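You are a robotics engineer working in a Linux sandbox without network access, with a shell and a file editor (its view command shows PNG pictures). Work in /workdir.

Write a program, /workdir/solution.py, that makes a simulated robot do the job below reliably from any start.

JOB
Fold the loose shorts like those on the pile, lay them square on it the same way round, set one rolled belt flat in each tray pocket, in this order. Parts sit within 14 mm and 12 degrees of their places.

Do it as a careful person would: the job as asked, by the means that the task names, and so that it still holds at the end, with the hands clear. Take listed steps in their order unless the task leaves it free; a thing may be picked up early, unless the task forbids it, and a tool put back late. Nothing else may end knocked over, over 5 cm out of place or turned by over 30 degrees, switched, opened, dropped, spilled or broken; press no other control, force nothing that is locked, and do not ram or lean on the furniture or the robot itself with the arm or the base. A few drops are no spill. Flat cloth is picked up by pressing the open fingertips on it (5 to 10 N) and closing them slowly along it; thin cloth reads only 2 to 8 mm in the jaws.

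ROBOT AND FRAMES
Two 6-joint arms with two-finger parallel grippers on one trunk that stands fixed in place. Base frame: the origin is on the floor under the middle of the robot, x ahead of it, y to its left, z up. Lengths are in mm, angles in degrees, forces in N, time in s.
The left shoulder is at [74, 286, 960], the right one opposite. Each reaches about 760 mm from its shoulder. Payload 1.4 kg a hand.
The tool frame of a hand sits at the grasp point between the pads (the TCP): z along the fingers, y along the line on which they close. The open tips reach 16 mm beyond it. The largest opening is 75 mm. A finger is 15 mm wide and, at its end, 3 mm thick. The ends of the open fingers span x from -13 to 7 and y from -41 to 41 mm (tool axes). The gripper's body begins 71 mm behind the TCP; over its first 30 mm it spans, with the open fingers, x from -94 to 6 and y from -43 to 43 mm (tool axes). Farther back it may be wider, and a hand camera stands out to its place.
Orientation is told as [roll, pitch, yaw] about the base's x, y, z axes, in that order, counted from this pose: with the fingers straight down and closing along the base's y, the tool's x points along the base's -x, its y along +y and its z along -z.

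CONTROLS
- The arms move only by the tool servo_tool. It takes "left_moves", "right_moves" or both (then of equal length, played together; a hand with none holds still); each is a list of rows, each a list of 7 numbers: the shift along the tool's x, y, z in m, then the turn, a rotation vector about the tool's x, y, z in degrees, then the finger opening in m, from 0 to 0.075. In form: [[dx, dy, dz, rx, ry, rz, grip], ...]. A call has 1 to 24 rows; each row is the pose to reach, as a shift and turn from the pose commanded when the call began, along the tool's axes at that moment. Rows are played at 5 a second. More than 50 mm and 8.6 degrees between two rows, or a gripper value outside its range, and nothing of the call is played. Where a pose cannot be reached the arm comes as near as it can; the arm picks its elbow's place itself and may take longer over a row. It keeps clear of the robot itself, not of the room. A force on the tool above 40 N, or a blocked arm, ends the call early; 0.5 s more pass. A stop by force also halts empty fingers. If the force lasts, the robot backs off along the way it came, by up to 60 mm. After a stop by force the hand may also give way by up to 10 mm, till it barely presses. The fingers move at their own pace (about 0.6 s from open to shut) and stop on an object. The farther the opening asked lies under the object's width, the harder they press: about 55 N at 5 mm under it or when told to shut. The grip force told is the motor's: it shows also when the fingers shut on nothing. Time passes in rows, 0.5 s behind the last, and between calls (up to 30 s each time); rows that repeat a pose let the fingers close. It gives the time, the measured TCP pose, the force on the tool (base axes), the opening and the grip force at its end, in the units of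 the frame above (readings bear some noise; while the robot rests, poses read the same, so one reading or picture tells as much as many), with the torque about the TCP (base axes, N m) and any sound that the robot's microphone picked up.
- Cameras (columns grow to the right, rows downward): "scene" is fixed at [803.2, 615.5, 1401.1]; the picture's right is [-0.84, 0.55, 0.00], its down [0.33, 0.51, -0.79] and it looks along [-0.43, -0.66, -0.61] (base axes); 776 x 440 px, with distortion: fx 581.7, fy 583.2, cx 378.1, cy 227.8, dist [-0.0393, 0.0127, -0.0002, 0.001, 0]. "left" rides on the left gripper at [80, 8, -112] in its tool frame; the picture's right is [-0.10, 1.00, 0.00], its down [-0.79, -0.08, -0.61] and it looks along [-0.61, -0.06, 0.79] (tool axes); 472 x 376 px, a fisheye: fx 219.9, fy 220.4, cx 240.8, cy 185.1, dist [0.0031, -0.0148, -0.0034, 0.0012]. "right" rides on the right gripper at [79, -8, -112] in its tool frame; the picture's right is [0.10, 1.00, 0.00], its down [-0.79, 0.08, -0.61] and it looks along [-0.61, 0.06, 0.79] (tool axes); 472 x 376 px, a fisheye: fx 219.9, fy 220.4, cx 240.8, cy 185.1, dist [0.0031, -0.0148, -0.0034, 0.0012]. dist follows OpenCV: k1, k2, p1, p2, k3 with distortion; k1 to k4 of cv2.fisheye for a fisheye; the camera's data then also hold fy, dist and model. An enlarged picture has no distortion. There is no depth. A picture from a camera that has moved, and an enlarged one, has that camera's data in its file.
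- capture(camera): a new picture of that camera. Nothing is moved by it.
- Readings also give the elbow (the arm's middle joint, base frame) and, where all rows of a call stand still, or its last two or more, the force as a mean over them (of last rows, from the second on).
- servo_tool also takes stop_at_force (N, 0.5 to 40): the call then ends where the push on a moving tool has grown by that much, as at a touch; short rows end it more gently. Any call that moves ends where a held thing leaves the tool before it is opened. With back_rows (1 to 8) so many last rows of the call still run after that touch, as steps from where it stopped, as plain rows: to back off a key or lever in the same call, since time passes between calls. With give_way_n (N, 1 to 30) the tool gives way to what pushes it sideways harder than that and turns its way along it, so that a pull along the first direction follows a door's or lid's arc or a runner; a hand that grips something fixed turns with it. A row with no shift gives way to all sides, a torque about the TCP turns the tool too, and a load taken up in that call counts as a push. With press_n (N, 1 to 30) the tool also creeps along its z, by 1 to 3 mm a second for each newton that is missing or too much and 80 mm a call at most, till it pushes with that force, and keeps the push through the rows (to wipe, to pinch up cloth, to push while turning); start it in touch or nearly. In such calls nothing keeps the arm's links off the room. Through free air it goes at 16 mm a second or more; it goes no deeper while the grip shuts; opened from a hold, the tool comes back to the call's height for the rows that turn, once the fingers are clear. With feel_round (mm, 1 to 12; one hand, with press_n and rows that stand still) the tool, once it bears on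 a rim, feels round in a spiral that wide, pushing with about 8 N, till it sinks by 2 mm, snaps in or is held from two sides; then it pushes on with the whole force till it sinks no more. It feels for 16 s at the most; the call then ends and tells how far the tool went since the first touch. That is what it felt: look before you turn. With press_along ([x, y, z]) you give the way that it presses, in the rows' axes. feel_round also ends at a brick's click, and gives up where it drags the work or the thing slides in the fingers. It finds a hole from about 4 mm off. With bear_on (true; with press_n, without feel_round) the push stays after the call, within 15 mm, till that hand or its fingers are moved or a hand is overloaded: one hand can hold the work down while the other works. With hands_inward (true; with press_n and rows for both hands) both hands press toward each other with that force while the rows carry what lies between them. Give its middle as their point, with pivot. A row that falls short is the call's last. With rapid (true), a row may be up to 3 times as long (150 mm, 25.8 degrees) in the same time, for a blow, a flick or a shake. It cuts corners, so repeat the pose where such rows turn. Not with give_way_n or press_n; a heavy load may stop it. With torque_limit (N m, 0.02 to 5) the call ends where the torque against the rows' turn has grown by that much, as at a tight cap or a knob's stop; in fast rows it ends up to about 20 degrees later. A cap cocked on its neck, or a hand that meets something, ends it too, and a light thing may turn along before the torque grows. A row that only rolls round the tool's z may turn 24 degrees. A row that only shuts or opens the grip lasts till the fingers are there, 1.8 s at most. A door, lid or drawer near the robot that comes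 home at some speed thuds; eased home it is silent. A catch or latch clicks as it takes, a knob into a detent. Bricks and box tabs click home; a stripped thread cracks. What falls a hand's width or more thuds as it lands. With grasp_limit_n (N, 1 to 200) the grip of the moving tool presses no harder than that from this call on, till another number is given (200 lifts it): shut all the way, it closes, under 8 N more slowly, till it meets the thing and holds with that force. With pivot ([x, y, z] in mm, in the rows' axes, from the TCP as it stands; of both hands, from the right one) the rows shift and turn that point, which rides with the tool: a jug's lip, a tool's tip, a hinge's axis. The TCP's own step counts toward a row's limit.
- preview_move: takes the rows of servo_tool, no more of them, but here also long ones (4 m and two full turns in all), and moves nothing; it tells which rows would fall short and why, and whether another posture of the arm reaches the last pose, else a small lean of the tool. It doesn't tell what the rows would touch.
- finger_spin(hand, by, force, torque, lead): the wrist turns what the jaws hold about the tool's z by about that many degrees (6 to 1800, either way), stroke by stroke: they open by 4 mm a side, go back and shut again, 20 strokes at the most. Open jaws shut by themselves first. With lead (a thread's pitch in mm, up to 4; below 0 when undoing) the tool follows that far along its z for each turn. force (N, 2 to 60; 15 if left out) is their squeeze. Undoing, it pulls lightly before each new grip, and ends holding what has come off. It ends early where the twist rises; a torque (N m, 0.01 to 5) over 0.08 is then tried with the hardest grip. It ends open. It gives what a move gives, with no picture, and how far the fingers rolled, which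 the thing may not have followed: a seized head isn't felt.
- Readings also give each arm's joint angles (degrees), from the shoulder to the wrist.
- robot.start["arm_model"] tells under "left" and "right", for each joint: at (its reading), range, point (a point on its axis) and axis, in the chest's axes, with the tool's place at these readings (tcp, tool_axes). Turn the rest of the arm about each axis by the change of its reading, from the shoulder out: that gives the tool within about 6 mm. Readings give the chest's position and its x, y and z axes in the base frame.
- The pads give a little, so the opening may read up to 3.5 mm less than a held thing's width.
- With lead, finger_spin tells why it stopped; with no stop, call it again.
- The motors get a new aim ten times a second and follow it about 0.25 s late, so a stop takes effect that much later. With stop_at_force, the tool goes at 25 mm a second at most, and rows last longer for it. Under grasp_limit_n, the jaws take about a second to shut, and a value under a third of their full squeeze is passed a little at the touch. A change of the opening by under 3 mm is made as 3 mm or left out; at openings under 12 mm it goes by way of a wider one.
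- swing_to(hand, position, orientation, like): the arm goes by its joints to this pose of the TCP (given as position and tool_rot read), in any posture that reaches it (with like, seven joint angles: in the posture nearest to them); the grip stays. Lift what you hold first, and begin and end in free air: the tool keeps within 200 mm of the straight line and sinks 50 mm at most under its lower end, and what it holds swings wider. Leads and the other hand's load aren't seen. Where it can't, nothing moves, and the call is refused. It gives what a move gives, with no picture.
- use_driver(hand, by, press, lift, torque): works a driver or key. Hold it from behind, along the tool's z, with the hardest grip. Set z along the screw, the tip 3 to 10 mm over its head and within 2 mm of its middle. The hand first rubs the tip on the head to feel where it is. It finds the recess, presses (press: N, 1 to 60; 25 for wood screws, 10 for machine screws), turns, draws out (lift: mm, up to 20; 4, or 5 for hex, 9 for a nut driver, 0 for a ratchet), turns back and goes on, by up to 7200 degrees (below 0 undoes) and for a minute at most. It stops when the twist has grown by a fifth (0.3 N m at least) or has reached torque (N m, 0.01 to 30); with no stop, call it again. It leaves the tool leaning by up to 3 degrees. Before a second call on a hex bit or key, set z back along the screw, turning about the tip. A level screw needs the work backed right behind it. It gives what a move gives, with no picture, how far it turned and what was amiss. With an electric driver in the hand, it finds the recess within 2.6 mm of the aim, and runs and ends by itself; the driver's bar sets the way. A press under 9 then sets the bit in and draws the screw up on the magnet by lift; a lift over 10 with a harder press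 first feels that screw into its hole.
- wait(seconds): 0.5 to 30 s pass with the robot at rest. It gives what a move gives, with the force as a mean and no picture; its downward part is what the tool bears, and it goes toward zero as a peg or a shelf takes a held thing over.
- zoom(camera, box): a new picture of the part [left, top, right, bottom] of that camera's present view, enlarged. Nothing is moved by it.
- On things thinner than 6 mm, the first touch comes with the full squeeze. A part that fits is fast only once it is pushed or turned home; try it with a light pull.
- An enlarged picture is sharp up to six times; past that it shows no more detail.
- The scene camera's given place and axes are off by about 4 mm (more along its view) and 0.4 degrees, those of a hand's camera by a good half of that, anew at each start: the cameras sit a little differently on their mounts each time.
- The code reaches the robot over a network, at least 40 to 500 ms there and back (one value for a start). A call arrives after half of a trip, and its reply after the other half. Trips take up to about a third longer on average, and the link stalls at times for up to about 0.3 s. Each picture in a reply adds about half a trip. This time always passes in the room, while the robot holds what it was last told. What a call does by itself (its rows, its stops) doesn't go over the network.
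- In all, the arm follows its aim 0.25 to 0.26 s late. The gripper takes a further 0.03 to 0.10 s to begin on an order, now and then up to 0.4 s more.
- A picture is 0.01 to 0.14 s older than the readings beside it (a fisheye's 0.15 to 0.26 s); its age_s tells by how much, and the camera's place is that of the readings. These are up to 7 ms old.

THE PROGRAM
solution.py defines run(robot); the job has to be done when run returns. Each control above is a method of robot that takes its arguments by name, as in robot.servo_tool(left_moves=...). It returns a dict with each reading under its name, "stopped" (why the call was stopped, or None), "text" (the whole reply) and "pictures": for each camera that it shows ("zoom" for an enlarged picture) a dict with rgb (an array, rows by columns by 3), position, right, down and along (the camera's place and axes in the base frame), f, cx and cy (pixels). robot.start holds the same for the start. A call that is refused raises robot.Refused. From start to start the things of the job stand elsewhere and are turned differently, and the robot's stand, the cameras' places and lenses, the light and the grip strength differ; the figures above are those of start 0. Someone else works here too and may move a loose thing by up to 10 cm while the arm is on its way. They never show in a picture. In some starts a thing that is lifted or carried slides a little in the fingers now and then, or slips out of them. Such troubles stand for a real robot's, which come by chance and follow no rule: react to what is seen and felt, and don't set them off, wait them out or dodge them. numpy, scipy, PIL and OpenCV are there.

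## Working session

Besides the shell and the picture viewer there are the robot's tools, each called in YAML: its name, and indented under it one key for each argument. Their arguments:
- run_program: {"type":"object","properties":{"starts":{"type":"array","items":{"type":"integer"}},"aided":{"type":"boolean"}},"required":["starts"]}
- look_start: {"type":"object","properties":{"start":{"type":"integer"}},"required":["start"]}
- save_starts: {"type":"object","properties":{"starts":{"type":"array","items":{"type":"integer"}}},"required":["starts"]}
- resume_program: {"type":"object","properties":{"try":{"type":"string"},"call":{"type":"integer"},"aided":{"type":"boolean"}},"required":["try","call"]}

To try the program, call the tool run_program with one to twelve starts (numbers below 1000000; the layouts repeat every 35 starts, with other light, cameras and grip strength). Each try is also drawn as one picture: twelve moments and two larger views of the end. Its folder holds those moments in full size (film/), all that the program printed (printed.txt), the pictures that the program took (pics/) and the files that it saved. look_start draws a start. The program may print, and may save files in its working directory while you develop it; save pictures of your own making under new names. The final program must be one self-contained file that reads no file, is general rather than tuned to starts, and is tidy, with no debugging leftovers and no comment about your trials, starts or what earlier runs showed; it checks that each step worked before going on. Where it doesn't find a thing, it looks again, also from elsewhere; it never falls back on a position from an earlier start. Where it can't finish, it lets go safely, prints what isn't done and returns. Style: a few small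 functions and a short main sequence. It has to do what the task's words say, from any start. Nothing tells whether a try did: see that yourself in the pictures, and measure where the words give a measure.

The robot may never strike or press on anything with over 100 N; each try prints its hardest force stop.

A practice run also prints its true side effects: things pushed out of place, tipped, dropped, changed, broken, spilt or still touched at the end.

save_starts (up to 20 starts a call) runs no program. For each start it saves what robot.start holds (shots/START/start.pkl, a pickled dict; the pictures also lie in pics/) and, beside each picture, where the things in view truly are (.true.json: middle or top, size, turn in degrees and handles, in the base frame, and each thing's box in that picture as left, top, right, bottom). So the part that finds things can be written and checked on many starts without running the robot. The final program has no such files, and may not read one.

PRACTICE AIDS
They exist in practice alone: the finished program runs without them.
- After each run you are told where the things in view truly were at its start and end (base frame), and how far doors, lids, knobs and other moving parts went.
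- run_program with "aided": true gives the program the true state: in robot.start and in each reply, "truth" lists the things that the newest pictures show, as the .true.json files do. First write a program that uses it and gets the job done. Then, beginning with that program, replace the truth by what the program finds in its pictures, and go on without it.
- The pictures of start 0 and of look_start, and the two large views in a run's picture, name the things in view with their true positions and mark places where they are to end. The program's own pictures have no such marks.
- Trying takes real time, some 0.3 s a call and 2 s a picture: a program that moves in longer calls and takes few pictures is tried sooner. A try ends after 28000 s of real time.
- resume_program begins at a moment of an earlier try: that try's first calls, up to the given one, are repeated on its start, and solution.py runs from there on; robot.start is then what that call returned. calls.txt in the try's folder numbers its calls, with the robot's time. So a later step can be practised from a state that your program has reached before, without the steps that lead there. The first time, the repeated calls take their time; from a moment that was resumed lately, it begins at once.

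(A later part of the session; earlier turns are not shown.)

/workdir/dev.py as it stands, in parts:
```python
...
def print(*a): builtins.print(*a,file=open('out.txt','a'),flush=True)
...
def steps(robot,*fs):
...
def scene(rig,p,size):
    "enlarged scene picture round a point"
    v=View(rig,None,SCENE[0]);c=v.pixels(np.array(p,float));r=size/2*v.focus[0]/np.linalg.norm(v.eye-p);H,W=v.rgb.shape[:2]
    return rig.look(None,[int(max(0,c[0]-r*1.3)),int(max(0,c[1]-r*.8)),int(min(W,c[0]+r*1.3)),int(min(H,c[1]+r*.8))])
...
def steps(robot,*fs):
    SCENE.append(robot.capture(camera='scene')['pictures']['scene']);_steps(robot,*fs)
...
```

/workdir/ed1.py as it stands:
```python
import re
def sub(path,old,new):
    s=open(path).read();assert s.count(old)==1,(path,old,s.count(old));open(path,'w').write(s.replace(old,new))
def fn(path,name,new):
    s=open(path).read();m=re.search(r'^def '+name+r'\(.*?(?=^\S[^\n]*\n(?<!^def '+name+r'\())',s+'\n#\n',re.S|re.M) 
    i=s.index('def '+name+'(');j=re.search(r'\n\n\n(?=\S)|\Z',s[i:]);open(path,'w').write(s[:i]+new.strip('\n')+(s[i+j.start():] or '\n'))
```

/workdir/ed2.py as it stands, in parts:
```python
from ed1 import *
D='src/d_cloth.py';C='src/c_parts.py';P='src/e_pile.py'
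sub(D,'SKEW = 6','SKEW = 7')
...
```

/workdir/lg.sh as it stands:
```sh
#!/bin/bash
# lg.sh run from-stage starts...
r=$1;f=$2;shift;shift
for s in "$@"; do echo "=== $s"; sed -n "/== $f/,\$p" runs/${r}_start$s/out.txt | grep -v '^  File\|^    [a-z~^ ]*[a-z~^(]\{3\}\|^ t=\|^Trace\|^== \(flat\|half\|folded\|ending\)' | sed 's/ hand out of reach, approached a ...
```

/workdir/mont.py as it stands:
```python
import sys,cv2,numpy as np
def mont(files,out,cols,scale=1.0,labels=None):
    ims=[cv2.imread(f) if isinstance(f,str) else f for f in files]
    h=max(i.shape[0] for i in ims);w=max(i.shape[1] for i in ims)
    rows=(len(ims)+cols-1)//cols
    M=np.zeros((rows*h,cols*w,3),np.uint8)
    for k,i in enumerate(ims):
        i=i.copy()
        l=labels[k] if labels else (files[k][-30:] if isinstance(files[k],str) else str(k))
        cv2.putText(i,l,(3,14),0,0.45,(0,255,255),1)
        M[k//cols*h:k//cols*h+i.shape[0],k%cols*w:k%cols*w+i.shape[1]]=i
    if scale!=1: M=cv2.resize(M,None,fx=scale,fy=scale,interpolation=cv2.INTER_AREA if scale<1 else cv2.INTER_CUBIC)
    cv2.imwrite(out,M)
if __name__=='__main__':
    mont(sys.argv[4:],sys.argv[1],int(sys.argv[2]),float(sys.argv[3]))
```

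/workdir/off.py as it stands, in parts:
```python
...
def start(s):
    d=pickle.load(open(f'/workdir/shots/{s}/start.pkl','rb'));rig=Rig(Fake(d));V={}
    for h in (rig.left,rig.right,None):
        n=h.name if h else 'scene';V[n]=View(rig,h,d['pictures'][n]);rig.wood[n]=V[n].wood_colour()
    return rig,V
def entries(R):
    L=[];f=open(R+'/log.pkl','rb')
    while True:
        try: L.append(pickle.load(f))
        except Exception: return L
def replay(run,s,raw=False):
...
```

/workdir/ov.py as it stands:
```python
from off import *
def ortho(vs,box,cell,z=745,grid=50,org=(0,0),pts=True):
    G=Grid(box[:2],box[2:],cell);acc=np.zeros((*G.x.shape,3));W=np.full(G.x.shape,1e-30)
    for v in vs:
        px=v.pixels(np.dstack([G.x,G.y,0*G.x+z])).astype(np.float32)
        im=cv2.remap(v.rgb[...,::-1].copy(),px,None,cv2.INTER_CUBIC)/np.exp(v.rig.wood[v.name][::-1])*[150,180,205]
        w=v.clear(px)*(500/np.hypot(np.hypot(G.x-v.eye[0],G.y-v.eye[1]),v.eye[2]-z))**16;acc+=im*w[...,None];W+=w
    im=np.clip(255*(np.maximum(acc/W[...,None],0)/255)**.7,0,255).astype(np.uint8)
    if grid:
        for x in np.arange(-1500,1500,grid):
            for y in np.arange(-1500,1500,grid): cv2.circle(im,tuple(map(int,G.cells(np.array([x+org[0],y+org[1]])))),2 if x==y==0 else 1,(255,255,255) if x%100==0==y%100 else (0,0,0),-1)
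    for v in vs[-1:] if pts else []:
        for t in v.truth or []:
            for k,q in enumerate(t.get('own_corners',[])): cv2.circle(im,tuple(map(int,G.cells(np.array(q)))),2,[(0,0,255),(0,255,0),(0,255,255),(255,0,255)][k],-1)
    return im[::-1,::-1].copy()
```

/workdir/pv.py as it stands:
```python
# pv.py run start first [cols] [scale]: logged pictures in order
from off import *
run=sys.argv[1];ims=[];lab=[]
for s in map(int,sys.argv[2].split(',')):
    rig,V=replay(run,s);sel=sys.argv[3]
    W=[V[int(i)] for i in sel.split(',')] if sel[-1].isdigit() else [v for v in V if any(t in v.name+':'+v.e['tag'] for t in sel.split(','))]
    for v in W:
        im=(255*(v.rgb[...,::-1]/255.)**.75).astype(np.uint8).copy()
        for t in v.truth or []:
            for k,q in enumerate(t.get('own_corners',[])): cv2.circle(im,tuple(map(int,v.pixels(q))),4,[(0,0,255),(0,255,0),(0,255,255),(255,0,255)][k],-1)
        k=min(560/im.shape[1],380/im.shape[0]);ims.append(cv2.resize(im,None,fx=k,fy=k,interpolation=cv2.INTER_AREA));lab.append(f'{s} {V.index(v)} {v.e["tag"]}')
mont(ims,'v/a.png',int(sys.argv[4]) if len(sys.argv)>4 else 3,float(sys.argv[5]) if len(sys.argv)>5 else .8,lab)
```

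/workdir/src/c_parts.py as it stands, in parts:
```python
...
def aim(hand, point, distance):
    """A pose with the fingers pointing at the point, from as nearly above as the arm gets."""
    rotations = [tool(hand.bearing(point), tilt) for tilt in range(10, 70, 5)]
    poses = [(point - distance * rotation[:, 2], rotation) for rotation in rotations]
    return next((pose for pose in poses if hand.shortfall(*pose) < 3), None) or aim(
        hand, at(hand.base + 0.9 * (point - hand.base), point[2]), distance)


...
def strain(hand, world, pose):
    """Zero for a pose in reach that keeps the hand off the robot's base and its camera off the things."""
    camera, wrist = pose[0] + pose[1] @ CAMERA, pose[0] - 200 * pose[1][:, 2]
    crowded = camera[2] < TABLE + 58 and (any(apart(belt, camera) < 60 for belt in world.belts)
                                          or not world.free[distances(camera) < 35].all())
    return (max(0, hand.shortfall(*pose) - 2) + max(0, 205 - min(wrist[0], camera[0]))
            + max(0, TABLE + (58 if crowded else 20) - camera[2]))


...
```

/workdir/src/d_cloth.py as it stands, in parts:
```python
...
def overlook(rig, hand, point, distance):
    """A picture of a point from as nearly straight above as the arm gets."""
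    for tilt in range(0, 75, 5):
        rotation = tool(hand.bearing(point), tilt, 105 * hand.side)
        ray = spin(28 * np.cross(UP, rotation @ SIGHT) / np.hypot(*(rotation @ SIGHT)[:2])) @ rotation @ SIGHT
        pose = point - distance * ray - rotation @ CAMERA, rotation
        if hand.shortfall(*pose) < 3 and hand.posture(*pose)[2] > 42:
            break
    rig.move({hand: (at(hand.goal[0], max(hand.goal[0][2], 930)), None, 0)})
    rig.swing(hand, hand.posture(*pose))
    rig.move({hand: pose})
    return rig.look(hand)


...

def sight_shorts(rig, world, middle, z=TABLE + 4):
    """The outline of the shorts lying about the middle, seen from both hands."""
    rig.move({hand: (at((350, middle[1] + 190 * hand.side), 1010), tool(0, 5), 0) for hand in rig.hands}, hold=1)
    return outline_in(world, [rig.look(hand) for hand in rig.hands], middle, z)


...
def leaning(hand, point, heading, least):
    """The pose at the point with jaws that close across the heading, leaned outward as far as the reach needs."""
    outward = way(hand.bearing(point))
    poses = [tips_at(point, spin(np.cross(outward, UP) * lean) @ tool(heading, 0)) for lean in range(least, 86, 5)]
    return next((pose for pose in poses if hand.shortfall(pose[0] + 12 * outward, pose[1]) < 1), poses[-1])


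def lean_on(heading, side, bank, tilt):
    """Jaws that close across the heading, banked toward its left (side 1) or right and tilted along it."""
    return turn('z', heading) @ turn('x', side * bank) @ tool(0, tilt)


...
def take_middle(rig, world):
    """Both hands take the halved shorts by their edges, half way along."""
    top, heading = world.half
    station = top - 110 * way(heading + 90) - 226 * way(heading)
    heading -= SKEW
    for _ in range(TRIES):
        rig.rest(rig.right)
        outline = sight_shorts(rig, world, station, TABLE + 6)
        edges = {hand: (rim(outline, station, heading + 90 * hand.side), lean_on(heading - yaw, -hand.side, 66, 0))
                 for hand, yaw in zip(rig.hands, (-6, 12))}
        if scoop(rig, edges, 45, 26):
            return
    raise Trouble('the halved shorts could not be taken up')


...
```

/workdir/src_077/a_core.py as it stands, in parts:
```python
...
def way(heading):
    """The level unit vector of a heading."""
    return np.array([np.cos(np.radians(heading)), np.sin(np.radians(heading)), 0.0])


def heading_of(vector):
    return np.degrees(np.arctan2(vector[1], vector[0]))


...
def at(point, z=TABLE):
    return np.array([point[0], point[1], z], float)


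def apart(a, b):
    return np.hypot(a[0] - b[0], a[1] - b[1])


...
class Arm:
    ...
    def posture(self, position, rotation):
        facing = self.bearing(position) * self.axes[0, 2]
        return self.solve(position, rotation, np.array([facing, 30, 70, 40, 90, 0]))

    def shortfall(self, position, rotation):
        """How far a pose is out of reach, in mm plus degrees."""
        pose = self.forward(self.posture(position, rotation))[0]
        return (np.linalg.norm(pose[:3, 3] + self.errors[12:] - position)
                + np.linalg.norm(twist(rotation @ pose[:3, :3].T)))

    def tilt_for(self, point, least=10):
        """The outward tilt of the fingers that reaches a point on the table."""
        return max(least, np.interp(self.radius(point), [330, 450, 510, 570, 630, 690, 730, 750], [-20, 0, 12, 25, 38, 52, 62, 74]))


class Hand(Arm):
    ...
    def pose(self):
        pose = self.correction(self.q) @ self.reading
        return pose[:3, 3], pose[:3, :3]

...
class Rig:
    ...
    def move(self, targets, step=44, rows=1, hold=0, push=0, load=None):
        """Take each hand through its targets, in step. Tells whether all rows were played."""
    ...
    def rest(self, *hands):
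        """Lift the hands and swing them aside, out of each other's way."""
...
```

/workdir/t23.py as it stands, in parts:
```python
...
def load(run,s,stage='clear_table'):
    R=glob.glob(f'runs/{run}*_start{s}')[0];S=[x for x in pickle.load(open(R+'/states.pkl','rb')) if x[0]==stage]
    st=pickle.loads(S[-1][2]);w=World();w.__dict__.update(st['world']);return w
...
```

```bash
cd /workdir; W=230 ./lg.sh 078 take_spine 5 13 30 0 9 | grep -v 'pinch'; W=200 ./lg.sh 078 clear_table 4 | head -30
```

```text
=== 5
== take_spine t 324.2 real 572
344 find_spine ( ) -> ([674.5 -10.1] [327.1 -13. ] 2.0)
== fold_along t 407.0 real 811
half [[-411, -237, -14], [-456, -246, -8], [-18, -176, 2], [-50, -131, -14], [-236, -102, -4]] [692.0, 225.0, 755.0] 0.44 793.0 [[0, 0], [-454, -17], [-452, -260], [-18, -176]]
== take_middle t 424.0 real 880
     sc {rows: 5, hold: 1, push: 1} l e=[ 4.7 -1.2 16.9] F=[-4.6  2.7 10. ] r e=[-1.6  0.3  1.7] F=[-0.2 -0.5  2.3]
     sc {rows: 8, hold: 1} l e=[2.7 1.2 3.8] F=[0.4 0.8 0.4] r e=[ 1.6 -0.1  2. ] F=[-0.9 -1.4  1.1]
     sc {rows: 3, hold: 1} l e=[-1.2 -0.2 -1.6] F=[-0.7  0.  -0.7] r e=[-0.2  1.1 -3.8] F=[ 2.4  0.1 -1.3]
455 scoop ( {left:([452.  177.6] R) right:([498.4 -60.7] R)} 45 26) -> False w 44.5 44.7
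     sc {rows: 5, hold: 1, push: 1} l e=[-1.8  0.6  4.2] F=[-2.1  1.5  4.6] r e=[-0.3 -0.2  1.5] F=[-3.6 -0.6  3.3]
     sc {rows: 8, hold: 1} l e=[-0.3  3.1  0.7] F=[-0.1  1.3  2.5] r e=[ 2.3 -1.8  2. ] F=[-3.1 -0.5  1.4]
     sc {rows: 3, hold: 1} l e=[-0.7  0.8 -1.5] F=[-0.8  1.4 -0.8] r e=[ 0.1 -1.1 -4.2] F=[ 5.1 -0.2 -2.3]
484 scoop ( {left:([451.7 179.5] R) right:([498.  -58.8] R)} 45 26) -> False w 45.2 44.7
     sc {rows: 5, hold: 1, push: 1} l e=[-3.  -0.7  3.8] F=[-4.6 -0.8  5.8] r e=[ 0.8 -0.8  1.5] F=[-7.5  0.6  4.3]
     sc {rows: 8, hold: 1} l e=[0.3 1.3 0.3] F=[0.6 0.5 2.6] r e=[ 2.2 -2.4  2.3] F=[-3.  -1.   1.8]
     sc {rows: 3, hold: 1} l e=[-1.2  1.7 -4. ] F=[ 2.5  1.2 -2. ] r e=[ 0.3 -2.  -4.4] F=[ 0.9 -0.2 -1.5]
512 scoop ( {left:([452.8 173.8] R) right:([498.5 -61.5] R)} 45 26) -> False w 45.2 44.5
<run_path>.Trouble: the halved shorts could not be taken up

=== 13
== take_spine t 298.7 real 577
316 find_spine ( ) -> ([694.3 114.5] [326.9 115. ] 1.3)
== fold_along t 379.5 real 795
half [[-441, -168, -13], [-478, -235, -2], [-15, -168, -2], [-66, -128, -13], [-242, -106, -6]] [708.0, 338.0, 754.0] 0.48 772.0 [[0, 0], [-449, 28], [-477, -241], [-21, -175]]
== take_middle t 395.3 real 859
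     sc {rows: 5, hold: 1, push: 1} l e=[-1.6  0.  -0.9] F=[-2.7 -1.5  2.7] r e=[-1.6 -0.3  0.5] F=[-4.2 -1.   3. ]
     sc {rows: 8, hold: 1} l e=[ 1.3  7.2 -1.1] F=[ 1.2  3.2 -0.2] r e=[ 0.7 -2.6  2.9] F=[ 1.9  0.1 -1.1]
417 scoop ( {left:([473.7 284. ] R) right:([523.8  26.4] R)} 45 26) -> True w 4.3 2.9
== fold_across t 416.9 real 892
folded [[-37, -266, 2], [-80, -304, 9], [9, -169, 26], [-34, -167, 0], [-136, -138, 8]] [630.0, 262.0, 744.0] 0.31 781.0 [[0, 0], [-254, -17], [-248, -298], [-29, -273]]
== take_packet t 431.4 real 952
443 lie_of (..) -> ([623.8 649.4] -0.7 [269.5 298.3])
452 lie_of (..) -> ([504.  108.4] 2.4 [266.1 304.3])
     sc {rows: 5, hold: 1, push: 0} l e=[ 1.4  0.6 -1. ] F=[ 0.1 -1.2  2.1]
     sc {rows: 8, hold: 1} l e=[-0.4  1.5 -1.3] F=[-1.2 -0.7  0.9]
466 scoop ( {left:([371.8 210.2] R)} 70 8) -> True w 7.8 20.0
== tow t 466.2 real 995
turn expected -86.8 seen -83.8 rigid -67.6 [761.1 469.4 810. ]
turn expected -59.9 seen -36.9 rigid -25.8 [739.8 612.2 810. ]
turn expected -17.4 seen -15.4 rigid -2.9 [650.9 655.  810. ]
== leave_packet t 494.2 real 1196
494 lie_of (..) -> ([623.8 649.4] -0.7 [269.5 298.3])
516 lie_of (..) -> ([620. 640.] 0.0 [272. 320.])
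RESULT centre [-19, 14, 19] corners [[110, 153, 12], [-133, 142, 23], [-133, -136, 4], [78, -149, 5]] own [[82, -144, 15], [36, -168, 13], [113, -11, 50], [88, -23, 14]] neck [110, 153, 12] 821.0 0.31 [625.0, 643.0, 764.0] -91.0
== fill_tray t 519.7 real 1275
646 raised_belts ( ) -> ()
== end t 649.3 real 1397
=== 30
== take_spine t 340.3 real 599
356 find_spine ( ) -> ([696.  183.2] [352. 191.] 0.2)
== fold_along t 410.4 real 793
half [[-451, -186, -7], [-474, -236, 7], [-10, -175, 11], [-61, -134, -7], [-238, -109, -1]] [683.0, 417.0, 748.0] 0.48 773.0 [[0, 0], [-451, 3], [-474, -236], [-10, -175]]
== take_middle t 426.0 real 870
     sc {rows: 5, hold: 1, push: 1} l e=[ 0.5  1.5 -2.9] F=[-2.3 -1.8  1.1] r e=[-2.1 -0.6 -0.7] F=[-4.  -2.2  3.1]
     sc {rows: 8, hold: 1} l e=[ 0.4  3.8 -2.8] F=[-0.5  1.1  0.1] r e=[ 0.6 -1.5  0.9] F=[-2.8 -2.1  2.5]
447 scoop ( {left:([450.3 360.8] R) right:([502.4  92.8] R)} 45 26) -> True w 4.2 3.8
== fold_across t 446.9 real 903
folded [[-43, -271, 26], [-71, -294, 0], [17, -162, 39], [-25, -173, 0], [-133, -144, 9]] [617.0, 303.0, 742.0] 0.31 781.0 [[0, 0], [-257, -23], [-234, -301], [-38, -283]]
== take_packet t 461.2 real 958
472 lie_of (..) -> ([503.1 856.8] -2.3 [266.6 299.9])
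481 lie_of (..) -> ([496.9 148.2] 4.9 [272.4 299.6])
     sc {rows: 5, hold: 1, push: 0} l e=[ 1.2 -0.4 -0.3] F=[-0.8 -0.5  1.6]
     sc {rows: 8, hold: 1} l e=[-1.9  0.5 -2.9] F=[-1.2  0.4  0.4]
495 scoop ( {left:([357.6 236.5] R)} 70 8) -> True w 9.7 19.7
== tow t 494.6 real 1007
turn expected -70.7 seen -53.7 rigid -47.4 [658.8 642.3 810. ]
turn expected -39.5 seen -23.5 rigid -15.2 [610.6 783.3 810. ]
turn expected -4.9 seen -1.9 rigid 2.4 [491.1 829.4 810. ]
== leave_packet t 523.2 real 1202
523 lie_of (..) -> ([503.1 856.8] -2.3 [266.6 299.9])
538 lie_of (..) -> ([501.  866.2] 0.7 [291.1 308.9])
RESULT centre [96, -110, 4] corners [[209, 42, -23], [-32, 4, 52], [-10, -259, -21], [191, -252, -14]] own [[184, -238, 5], [158, -269, -22], [239, -119, 14], [207, -137, -22]] neck [209, 42, -23] 822.0 0.29 [507.0, 856.0, 764.0] 
== fill_tray t 541.9 real 1245
673 raised_belts ( ) -> ()
== end t 693.0 real 1464
=== 0
== take_spine t 314.1 real 595
332 find_spine ( ) -> ([690.1 113.4] [325. 114.] 1.3)
== fold_along t 396.6 real 822
half [[-443, -187, 8], [-475, -197, 1], [-23, -174, 6], [-73, -122, -9], [-242, -94, 1]] [696.0, 342.0, 750.0] 0.44 801.0 [[0, 0], [-451, -19], [-478, -206], [-23, -174]]
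== take_middle t 412.9 real 892
     sc {rows: 5, hold: 1, push: 1} l e=[ 1.9  0.8 17. ] F=[-5.5 -1.1  9.3] r e=[0.9 0.7 0.3] F=[-1.3 -0.2  1.2]
     sc {rows: 8, hold: 1} l e=[3.3 2.1 0.4] F=[ 2.   2.9 -1.5] r e=[ 1.  -1.   2.3] F=[-4.8 -1.8  0.4]
     sc {rows: 3, hold: 1} l e=[-0.4  0.5 -4. ] F=[ 2.   3.1 -0.7] r e=[-1.2 -1.7 -4.7] F=[ 2.  -0.1 -1.4]
441 scoop ( {left:([466.7 307.8] R) right:([517.5  46.7] R)} 45 26) -> False w 44.9 45.1
     sc {rows: 5, hold: 1, push: 1} l e=[-0.3  0.8  2.9] F=[-3.9 -3.5  2.7] r e=[-1.4 -0.7  0.1] F=[-3.9 -0.8  2.6]
     sc {rows: 8, hold: 1} l e=[-0.4  2.1 -1.7] F=[ 3.9  3.4 -3.2] r e=[ 0.7 -2.   1.4] F=[-7.4 -2.5  2.5]
462 scoop ( {left:([467.7 302.7] R) right:([517.1  48.6] R)} 45 26) -> True w 2.9 4.0
== fold_across t 462.1 real 976
folded [[-107, 20, -50], [-51, -251, -37], [-4, -169, -27], [18, -41, -50], [-109, -67, -31]] [617.0, 198.0, 791.0] 0.32 800.0 [[-5, 44], [-242, 16], [-249, -249], [-52, -253]]
== take_packet t 477.6 real 1039
490 lie_of (..) -> ([500.8 586.2] -5.2 [275.9 311.6])
500 lie_of (..) -> ([508.4  93.8] 3.4 [300.5 322.7])
     sc {rows: 5, hold: 1, push: 0} l e=[-0.3  0.8 -0.2] F=[-0.2 -1.6  1.3]
     sc {rows: 8, hold: 1} l e=[-1.6  0.7 -0.3] F=[-0.9  0.2  0.1]
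514 scoop ( {left:([361.8 201.6] R)} 70 8) -> True w 4.8 19.9
== tow t 514.4 real 1117
turn expected -52.6 seen -65.6 rigid -63.8 [523.3 399.6 810. ]
turn expected -66.5 seen -64.5 rigid -66.6 [619.5 553.5 810. ]
turn expected -39.1 seen -39.1 rigid -41.0 [538.1 648.5 810. ]
== leave_packet t 540.0 real 1295
540 lie_of (..) -> ([500.8 586.2] -5.2 [275.9 311.6])
557 lie_of (..) -> ([499.8 581.5] -8.6 [312.5 328.6])
TROUBLE the shorts do not lie square on the pile
RESULT centre [103, -81, 13] corners [[39, 71, 50], [-108, -143, 22], [37, -266, -22], [247, -47, 0]] own [[152, -39, -23], [41, -262, -11], [130, -213, 1], [216, -145, -23]] neck [228, -85, 24] 831.0 0.31 [499.0, 587.0, 764.0] -9
== fill_tray t 561.2 real 1336
692 raised_belts ( ) -> ()
== end t 694.9 real 1498
=== 9
== take_spine t 297.0 real 562
312 find_spine ( ) -> ([694.2 114.9] [329. 119.] 0.8)
   !! 349.9  stopped in row 6 (right hand): the held thing left the tool []
== fold_along t 369.6 real 771
half [[-441, -199, -7], [-485, -217, 4], [-26, -178, 5], [-70, -115, -7], [-239, -100, 3]] [699.0, 336.0, 748.0] 0.45 781.0 [[0, 0], [-446, 14], [-484, -226], [-26, -178]]
== take_middle t 384.7 real 822
     sc {rows: 5, hold: 1, push: 1} l e=[1.6 2.6 0.5] F=[-1.4  0.1  4.1] r e=[-0.   0.  -1.2] F=[-3.8 -1.   0.8]
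     sc {rows: 8, hold: 1} l e=[1.9 5.1 0.3] F=[ 4.9  5.  -1.8] r e=[ 0.5 -2.   1.1] F=[-2.  -1.5  1. ]
404 scoop ( {left:([470.2 291.3] R) right:([519.   40.6] R)} 45 26) -> True w 4.2 4.8
== fold_across t 404.3 real 852
folded [[-33, -245, 23], [-79, -249, -1], [-3, -180, 19], [-54, -159, 2], [-138, -120, 11]] [622.0, 266.0, 742.0] 0.29 783.0 [[-248, 18], [-253, -253], [-36, -257], [0, 0]]
== take_packet t 418.1 real 901
428 lie_of (..) -> ([455.  735.8] -24.2 [275.2 310.3])
436 lie_of (..) -> ([488.1 138.5] -1.7 [262.7 292.6])
     sc {rows: 5, hold: 1, push: 0} l e=[ 1.5 -0.6  1.6] F=[-0.6  0.2  1.2]
     sc {rows: 8, hold: 1} l e=[ 0.1 -1.5  0.5] F=[-2.1  0.   0. ]
451 scoop ( {left:([359.9 243.6] R)} 70 8) -> True w 8.2 20.0
== tow t 451.0 real 944
turn expected -38.1 seen -48.1 rigid -44.9 [464.4 455.4 810. ]
turn expected -47.9 seen -49.9 rigid -46.5 [502.3 623.2 810. ]
turn expected -38.5 seen -31.5 rigid -27.3 [473.4 740.9 810. ]
== leave_packet t 472.5 real 1065
472 lie_of (..) -> ([455.  735.8] -24.2 [275.2 310.3])
487 lie_of (..) -> ([455.2 734.6] -23.1 [283.8 315.3])
RESULT centre [1, 20, 20] corners [[-125, 144, 17], [-88, -134, 9], [84, -148, 15], [129, 150, 10]] own [[111, -106, 19], [82, -147, 2], [133, -25, 39], [86, -15, 15]] neck [129, 150, 10] 812.0 0.3 [446.0, 727.0, 764.0] -113.0
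== fill_tray t 490.1 real 1112
   !! 574.4  stopped in row 3 (right hand): the held thing left the tool []
633 raised_belts ( ) -> ()
== end t 635.5 real 1293
=== 4
== clear_table t 111.8 real 122
   !! 216.6 wait stopped (right hand): the force on the tool passed its limit at 40 N (the readings are from after the stop) []
   !! 255.5 wait stopped (right hand): the force on the tool passed its limit at 40 N (the readings are from after the stop) []
   !! 256.7 wait stopped (right hand): the force on the tool passed its limit at 40 N (the readings are from after the stop) []
   !! 348.5 wait stopped (right hand): the force on the tool passed its limit at 40 N (the readings are from after the stop) []
   !! 352.1  stopped in row 2 (right hand): the force on the tool passed its limit at 40 N (the readings are from after the stop) []
   !! 354.4  stopped in row 3 (right hand): the force on the tool passed its limit at 40 N (the readings are from after the stop) []
   !! 364.5  stopped in row 1 (right hand): the force on the tool passed its limit at 40 N (the readings are from after the stop) []
   !! 365.8  stopped in row 3 (right hand): the force on the tool passed its limit at 40 N (the readings are from after the stop) []
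   !! 368.2  stopped in row 3 (right hand): the force on the tool passed its limit at 40 N (the readings are from after the stop) []
   !! 369.4  stopped in row 3 (right hand): the force on the tool passed its limit at 40 N (the readings are from after the stop) []
   !! 375.7 wait stopped (right hand): the force on the tool passed its limit at 40 N (the readings are from after the stop) []
   !! 378.9  stopped in row 6 (right hand): the force on the tool passed its limit at 40 N (the readings are from after the stop) [right: row 5 (row 5: the arm is stretched; short by 9.0 mm and 1.0 de
   !! 381.3  stopped in row 3 (right hand): the force on the tool passed its limit at 40 N (the readings are from after the stop) []
   !! 382.4  stopped in row 3 (right hand): the force on the tool passed its limit at 40 N (the readings are from after the stop) []
   !! 390.1  stopped in row 6 (right hand): the force on the tool passed its limit at 40 N (the readings are from after the stop) []
   !! 392.6  stopped in row 3 (right hand): the force on the tool passed its limit at 40 N (the readings are from after the stop) []
   !! 393.6  stopped in row 2 (right hand): the force on the tool passed its limit at 40 N (the readings are from after the stop) []
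<run_path>.Trouble: the tray could not be moved
```

```bash
cd /workdir; python3 pv.py 078 5,13,30,0,9 'scene<half,scene<folded,scene<leave' 4 0.75 2>&1 | tail -3
```

```text
(no output)
```

View /workdir/v/a.png

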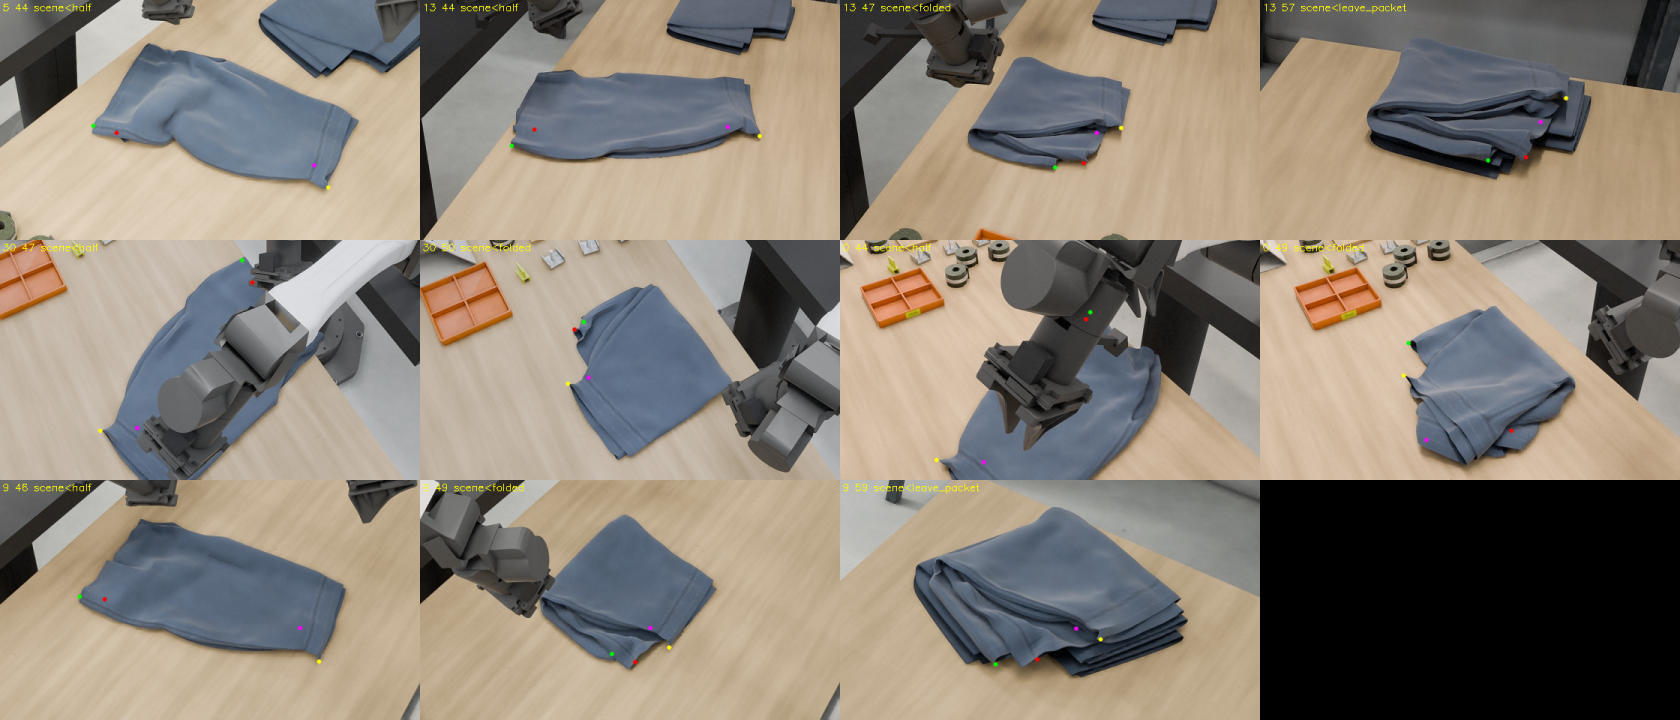

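```bash
cd /workdir; cat > hv.py <<'E'
# hv.py run starts: ortho views of flat and halved shorts
from ov import *
ims=[];lab=[]
for s in map(int,sys.argv[2].split(',')):
    rig,V=replay(sys.argv[1],s);O=[v for v in V if 'sight_shorts' in v.e['tag']]
    for k in range(0,len(O),2)[:int(sys.argv[3]) if len(sys.argv)>3 else 2]:
        y=(O[k].eye[1]+O[k+1].eye[1])/2;ims.append(ortho(O[k:k+2],(190,760,y-310,y+310),1.5,746,50,(500,y)));lab.append(f'{s} {k}')
mont(ims,'v/a.png',4,1,lab)
E
python3 hv.py 078 5,0,13,9,30 3; grep -h '^flat' runs/078_start*/out.txt | cut -c1-140; cp v/a.png v/b.png;  python3 pv.py 078 4 'right:peek<search' 5 0.6
```

```text
flat [[-458, 273, -18], [-455, -268, 7], [-1, -168, 27], [2, 190, 2], [-228, 6, 1]] [718.0, 110.0, 742.0] 0.91 769.0 [[-2, 197], [-458, 273]
flat [[-460, 274, 7], [-447, -279, 15], [-3, -167, 21], [0, 192, 3], [-228, 7, 1]] [723.0, 112.0, 742.0] 0.91 770.0 [[0, 192], [-460, 274], 
flat [[-450, 277, 12], [-457, -269, -1], [1, -180, 16], [-1, 187, 2], [-227, 8, 2]] [723.0, 188.0, 742.0] 0.91 766.0 [[-4, 195], [-455, 277]
flat [[-421, 247, -2], [-454, -278, 7], [11, -182, 6], [14, 176, 5], [-220, -1, 1]] [703.0, -8.0, 744.0] 0.9 771.0 [[14, 176], [-426, 260], 
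flat [[-388, 213, -1], [-462, -257, 15], [0, -187, 7], [6, 184, 6], [-222, 0, 4]] [719.0, 122.0, 742.0] 0.87 776.0 [[6, 184], [-416, 219], [
```

View /workdir/v/b.png

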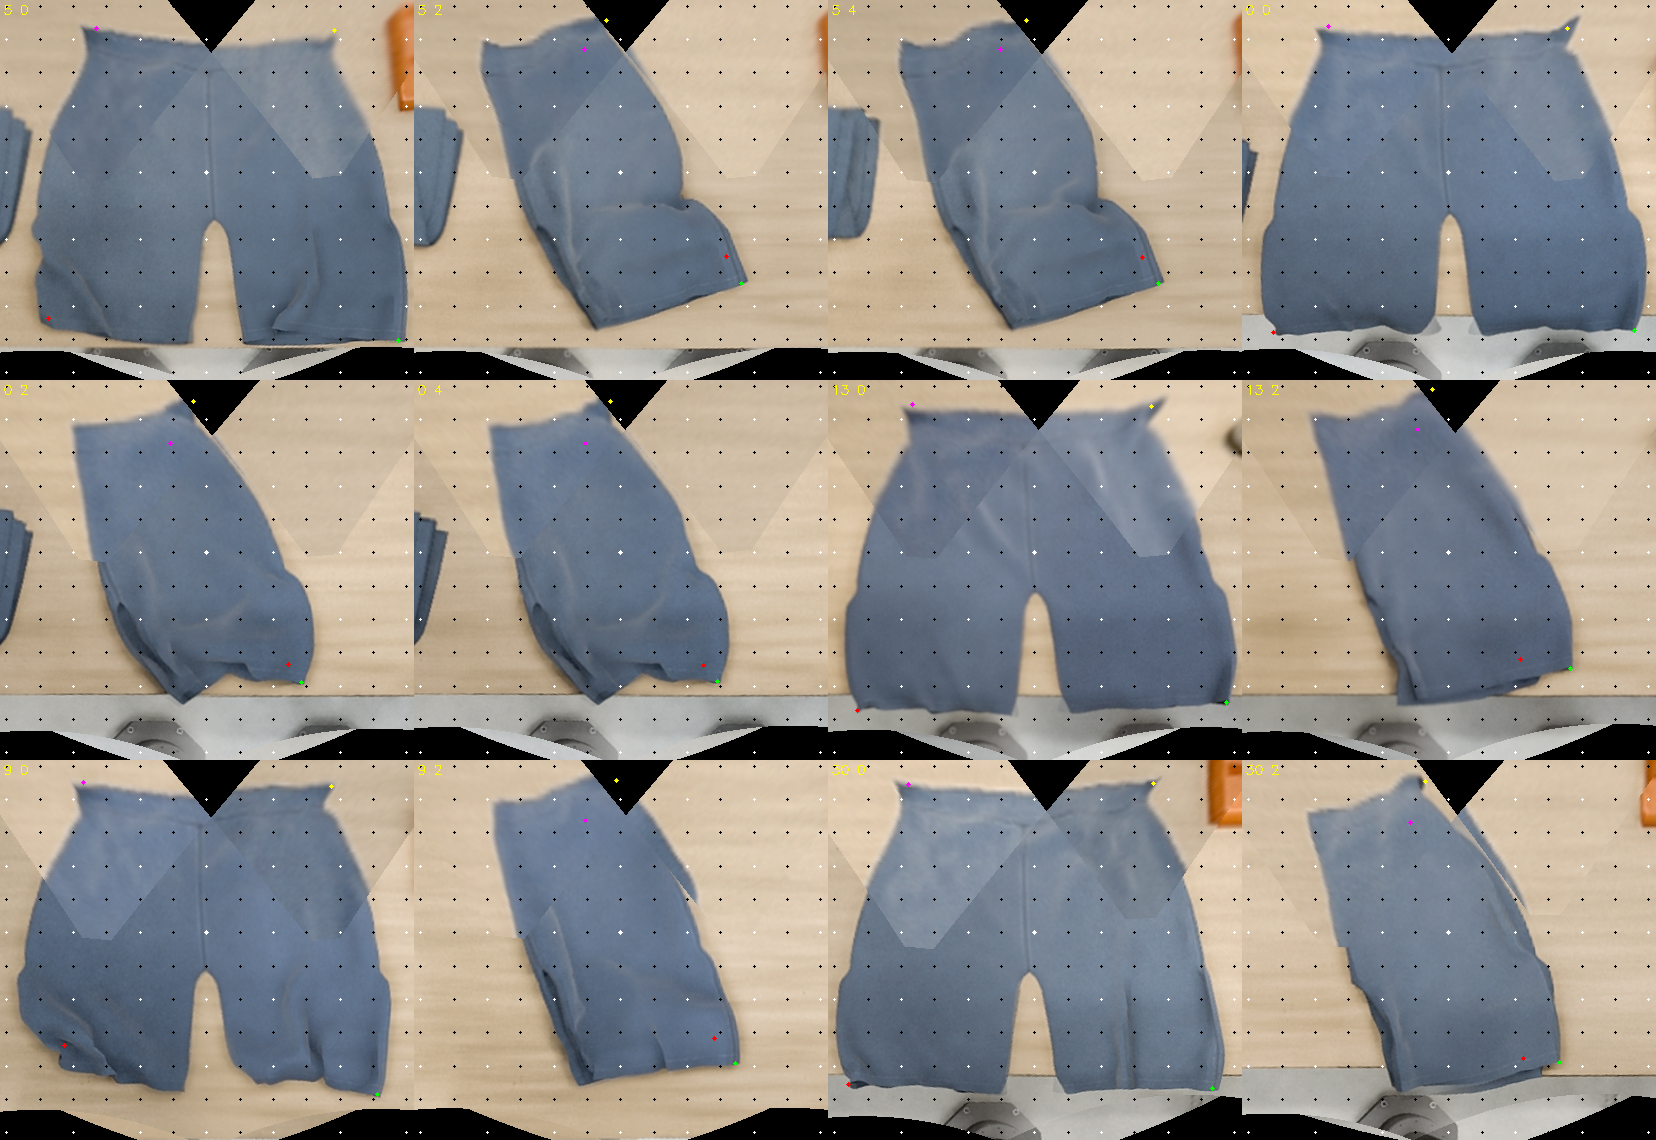

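View /workdir/runs/078_start4/film.png

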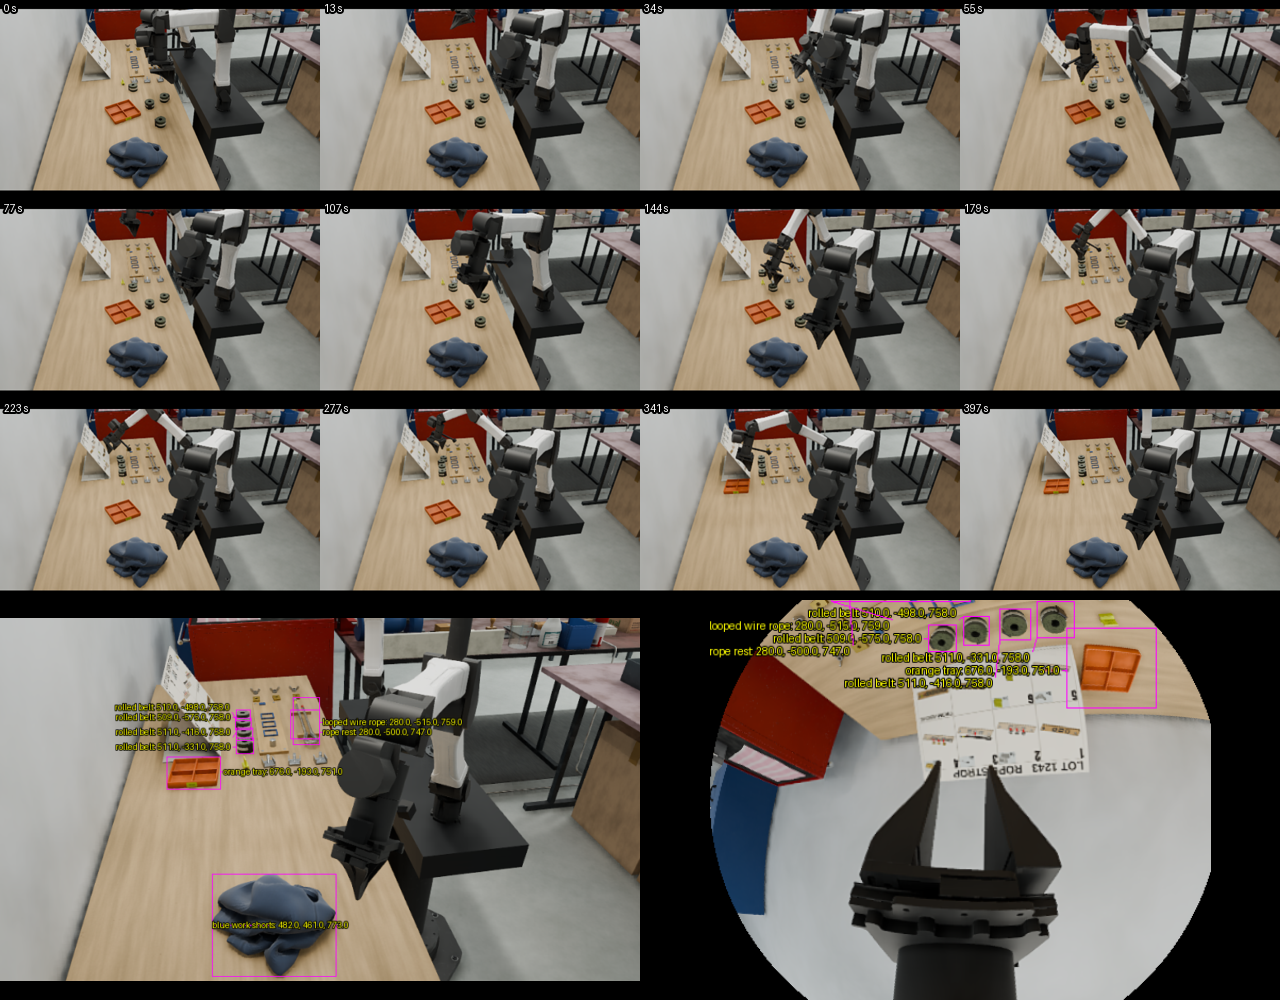

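```bash
cd /workdir; cat > t48.py <<'E'
from off import *
L=entries('runs/078_start4')
for e in L:
    if e['t']>105 and e['cam']=='right':
        p,R=e['pose']['right'];print(e['t'],e['tag'],p.astype(int),'z',R[:,2],e['q'].astype(int),[(t['name'][:6],t['centre']) for t in e['truth'] if t['name'] in('leaflet','orange tray')])
E
python3 t48.py; awk '$2>205 && $2<222 || $2>335' runs/078_start4/calls.txt | tr '\n' ';' | cut -c1-2500; grep -h -i 'leaflet' -A12 shots/4/pics/000_scene.true.json | head -30 | tr -d ' \n'
```

```text
116.5 peek<search [266  -6 945] z [ 0.1   0.15 -0.98] [60 15 90 53 93  7] [('orange', [530.0, 102.0, 751.0])]
137.3 peek<search [ 479 -331  945] z [ 0.18 -0.01 -0.98] [-3 23 79 56 93  2] [('orange', [530.0, 102.0, 751.0]), ('leafle', [689.0, -500.0, 873.0])]
140.6 peek<search [ 421 -137  942] z [ 0.16  0.07 -0.98] [27 20 84 54 93  5] [('orange', [530.0, 102.0, 751.0])]
162.2 peek<search [ 481 -410  941] z [ 0.17 -0.05 -0.98] [-14  27  74  57  92   1] [('orange', [530.0, 102.0, 751.0]), ('leafle', [689.0, -500.0, 873.0])]
166.6 peek<search [357  49 946] z [ 0.12  0.13 -0.98] [54 39 53 65 93  6] [('orange', [530.0, 102.0, 751.0])]
186.2 peek<search [ 479 -490  943] z [ 0.16 -0.07 -0.99] [-25  34  63  62  92   0] [('orange', [530.0, 102.0, 751.0]), ('leafle', [689.0, -500.0, 873.0])]
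191.7 peek<search [309 171 932] z [ 0.21  0.38 -0.9 ] [66 45 49 49 95  6] [('orange', [530.0, 102.0, 751.0])]
218.8 peek<search [ 534 -592  925] z [ 0.29 -0.18 -0.94] [-33  53  35  60  92   0] [('orange', [530.0, 102.0, 751.0]), ('leafle', [689.0, -500.0, 873.0])]
235.4 peek<search [ 497 -566  947] z [ 0.23 -0.14 -0.96] [-32  44  46  63  92   0] [('orange', [530.0, 102.0, 751.0]), ('leafle', [696.0, -503.0, 873.0])]
253.0 peek<search [ 509 -572  944] z [ 0.24 -0.14 -0.96] [-32  48  39  65  92   0] [('orange', [530.0, 102.0, 751.0]), ('leafle', [696.0, -503.0, 873.0])]
258.9 peek<search [ 527 -580  879] z [ 0.21 -0.12 -0.97] [-32  56  39  60  92   0] [('orange', [530.0, 102.0, 751.0]), ('leafle', [696.0, -503.0, 873.0])]
280.5 peek<search [ 496 -574  898] z [ 0.13 -0.08 -0.99] [-33  53  40  66  92   0] [('orange', [530.0, 102.0, 751.0]), ('leafle', [696.0, -503.0, 873.0])]
301.9 peek<search [ 496 -573  898] z [ 0.13 -0.09 -0.99] [-33  53  40  66  92   0] [('orange', [530.0, 102.0, 751.0]), ('leafle', [696.0, -503.0, 873.0])]
306.9 peek<search [ 424   23 1027] z [ 0.21  0.34 -0.92] [42 37 39 69 86  8] [('orange', [530.0, 102.0, 751.0])]
329.1 peek<search [ 546 -210  986] z [ 0.3   0.13 -0.95] [10 36 50 64 88  5] [('orange', [665.0, -198.0, 751.0]), ('leafle', [696.0, -503.0, 873.0])]
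350.7 peek<search [ 603 -209 1006] z [ 0.47  0.07 -0.88] [11 44 35 61 93  3] [('orange', [676.0, -193.0, 751.0]), ('leafle', [696.0, -503.0, 873.0])]
361.4 peek<search [ 582 -209 1026] z [ 0.45  0.07 -0.89] [11 41 35 66 93  3] [('orange', [676.0, -193.0, 751.0]), ('leafle', [696.0, -503.0, 873.0])]
376.8 peek<search [ 595 -205  987] z [ 0.42  0.06 -0.91] [12 45 35 63 94  3] [('orange', [676.0, -193.0, 751.0]), ('leafle', [696.0, -503.0, 873.0])]
387.6 peek<search [ 579 -211 1028] z [ 0.45  0.08 -0.89] [11 40 35 66 93  3] [('orange', [676.0, -193.0, 751.0]), ('leafle', [696.0, -503.0, 873.0])]
167 206.0 s servo_tool;168 207.0 s servo_tool;169 208.1 s servo_tool;170 209.5 s servo_tool;171 210.6 s servo_tool;172 211.8 s servo_tool;173 213.3 s servo_tool;174 214.4 s wait;175 215.5 s wait;176 216.6 s wait;177 217.7 s wait;178 218.8 s wait;179 219.0 s capture;180 220.9 s servo_tool;181 221.9 s servo_tool;274 336.1 s servo_tool;275 337.1 s servo_tool;276 338.4 s servo_tool;277 339.5 s servo_tool;278 340.8 s servo_tool;279 341.6 s servo_tool;280 343.1 s swing_to;281 345.7 s servo_tool;282 346.9 s wait;283 348.5 s wait;284 349.6 s wait;285 350.7 s wait;286 350.9 s capture;287 352.1 s servo_tool;288 352.9 s servo_tool;289 354.4 s servo_tool;290 355.2 s servo_tool;291 356.6 s swing_to;292 359.1 s servo_tool;293 360.3 s wait;294 361.4 s wait;295 361.5 s capture;296 363.8 s servo_tool;297 364.5 s servo_tool;298 365.8 s servo_tool;299 366.8 s servo_tool;300 368.2 s servo_tool;301 369.4 s servo_tool;302 371.1 s swing_to;303 373.5 s servo_tool;304 374.6 s wait;305 375.7 s wait;306 376.8 s wait;307 377.0 s capture;308 378.9 s servo_tool;309 380.3 s servo_tool;310 381.3 s servo_tool;311 382.4 s servo_tool;312 384.0 s swing_to;313 386.5 s servo_tool;314 387.6 s wait;315 387.8 s capture;316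 390.1 s servo_tool;317 391.4 s servo_tool;318 392.6 s servo_tool;319 393.6 s servo_tool;320 395.2 s swing_to;321 396.3 s wait;322 396.5 s capture;
```

```bash
cd /workdir; cat > t49.py <<'E'
from off import *
import collections
D=[]
for R in sorted(glob.glob('runs/0[5-7]*_start*')):
    try: calls=[l.split() for l in open(R+'/calls.txt')];L=entries(R)
    except Exception: continue
    C=[(float(c[1]),c[3]) for c in calls if len(c)>3]
    for e in L:
        if e['cam']=='scene': continue
        i=[k for k,c in enumerate(C) if abs(c[0]-e['t'])<.06 and c[1]=='wait']
        if not i: continue
        n=0
        while C[i[0]-n][1]=='wait': n+=1
        D.append((n,R[5:],e['cam'],e['q'],e['tag'],e['t']))
pickle.dump(D,open('v/waits.pkl','wb'))
for lo,hi in ((0,36),(36,40),(40,44),(44,48),(48,55),(55,70),(70,200)):
    print(lo,hi,sorted(collections.Counter(d[0] for d in D if lo<=d[3][2]<hi).items()))
for d in D:
    if d[0]>=3: print(d[0],d[1],d[2],d[3].astype(int),d[4],d[5])
E
python3 t49.py | head -70; grep -l 'wait stopped' runs/*/out.txt; python3 -c "
import pickle;d=pickle.load(open('shots/0/start.pkl','rb'));print(d['arm_model']['right']['range'])"
```

```text
runs/078_start4/out.txt
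[[-148.0, 173.0], [-88.0, 118.0], [0.0, 0.0], [2.0, 175.0], [-88.0, 88.0], [2.0, 178.0], [-118.0, 118.0]]Traceback (most recent call last):
  File "/workdir/t49.py", line 9, in <module>
    if e['cam']=='scene': continue
       ~^^^^^^^
TypeError: list indices must be integers or slices, not str
```

```bash
cd /workdir; sed -i "s/if e\['cam'\]=='scene': continue/if not isinstance(e,dict) or e['cam']=='scene' or 'tag' not in e: continue/" t49.py; python3 t49.py | head -70
```

```text
0 36 [(1, 272), (2, 9), (3, 1), (4, 1), (5, 1)]
36 40 [(1, 50), (2, 1), (4, 1)]
40 44 [(1, 141), (2, 7)]
44 48 [(1, 212), (2, 6), (3, 1)]
48 55 [(1, 366), (2, 1)]
55 70 [(1, 319)]
70 200 [(1, 1569), (2, 5)]
3 078_start4 right [  41   47   45   72   82 -105] tour<survey 23.1
5 078_start4 right [-33  53  35  60  92   0] peek<search 218.8
4 078_start4 right [-32  56  39  60  92   0] peek<search 258.9
4 078_start4 right [11 44 35 61 93  3] peek<search 350.7
3 078_start4 right [12 45 35 63 94  3] peek<search 376.8
```

```bash
cd /workdir; cat > ed3.py <<'E'
from ed1 import *
A='src/a_core.py';D='src/d_cloth.py';C='src/c_parts.py';P='src/e_pile.py'
sub(A,'''    def tilt_for(''','''    def stretch(self, position, rotation):
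        """By how many degrees the elbow is straighter than keeps the arm steady in the air."""
        return max(0, 52 - self.posture(position, rotation)[2])

    def tilt_for(''')
sub(C,"if hand.shortfall(*pose) < 3), None) or aim(","if hand.shortfall(*pose) + hand.stretch(*pose) < 3), None) or aim(")
sub(C,"    return (max(0, hand.shortfall(*pose) - 2) + max(0, 205","    return (max(0, hand.shortfall(*pose) - 2) + hand.stretch(*pose) / 10 + max(0, 205")
sub(D,"if hand.shortfall(*pose) < 3 and hand.posture(*pose)[2] > 42:","if hand.shortfall(*pose) < 3 and hand.stretch(*pose) < 7:")
sub(D,'''lean_on(heading - yaw, -hand.side, 66, 0))
                 for hand, yaw in zip(rig.hands, (-6, 12))}''','''lean_on(heading - yaw, -hand.side, bank, 0))
                 for hand, yaw, bank in zip(rig.hands, (-6, 12), (54, 66))}''')
E
python3 ed3.py; cat > x12.py <<'E'
def shorts_truth(*vs):
    for v in vs:
        for t in v.truth or []:
            if 'own_corners' in t: return t
def snap(rig,p,size=620):
    t=shorts_truth(scene(rig,np.array(p,float),size))
    if t: print('snap',np.array(t['own_corners']+[t['neck']]).astype(int).tolist(),t['top_z'],[h.pose()[0].astype(int).tolist() for h in rig.hands])
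def fold_along(rig, world):
    span, heading = apart(*world.spine) - 4, 18
    end = at((335 + span * way(heading)[0], world.waist[1] + 205))
    def ends(top_short, top_z, gap_short, gap_z):
        return (at(end + top_short * way(heading - 100), top_z),
                at(end - span * way(heading) + gap_short * way(heading - 90), gap_z))
    def paths(stations):
        lines = [(top, (gap - top) * span / np.linalg.norm(gap - top)) for top, gap in stations]
        return {rig.left: [leaning(rig.left, top, heading_of(-line), 25) for top, line in lines],
                rig.right: [leaning(rig.right, top + line, heading_of(-line), 45) for top, line in lines]}
    up = [[at(point, 830) for point in world.spine], ends(250, 960, 290, 980), ends(305, 1020, 385, 1070)]
    down = [ends(300, 960, 385, 1050), ends(205, 920, 265, 1005), ends(138, 860, 180, 920), ends(70, 800, 95, 835),
            ends(35, 768, 38, 776), ends(0, 758, 0, 758)]
    snap(rig,(480,world.waist[1],760))
    for s in up:
        rig.move(paths([s]), step=30, hold=2, load=1.8);snap(rig,at((s[0]+s[1])/2,(s[0][2]+740)/2))
    for s in down:
        rig.move(paths([s]), step=25, load=1);snap(rig,at((s[0]+s[1])/2-[0,50,0],(s[0][2]+740)/2))
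    rig.move({hand: (None, None, 25) for hand in rig.hands}, hold=1)
    rig.move({hand: (hand.goal[0] + [0, 20 * hand.side, 165 + 35 * hand.side], None) for hand in rig.hands})
    rig.rest(*rig.hands);snap(rig,(480,world.waist[1]+50,760))
def run(robot): steps(robot,fold_along)
E
./mk.py x12.py 078_start0 fold_along
```

```text
runs/078_start0 call 257 t 396.6
```

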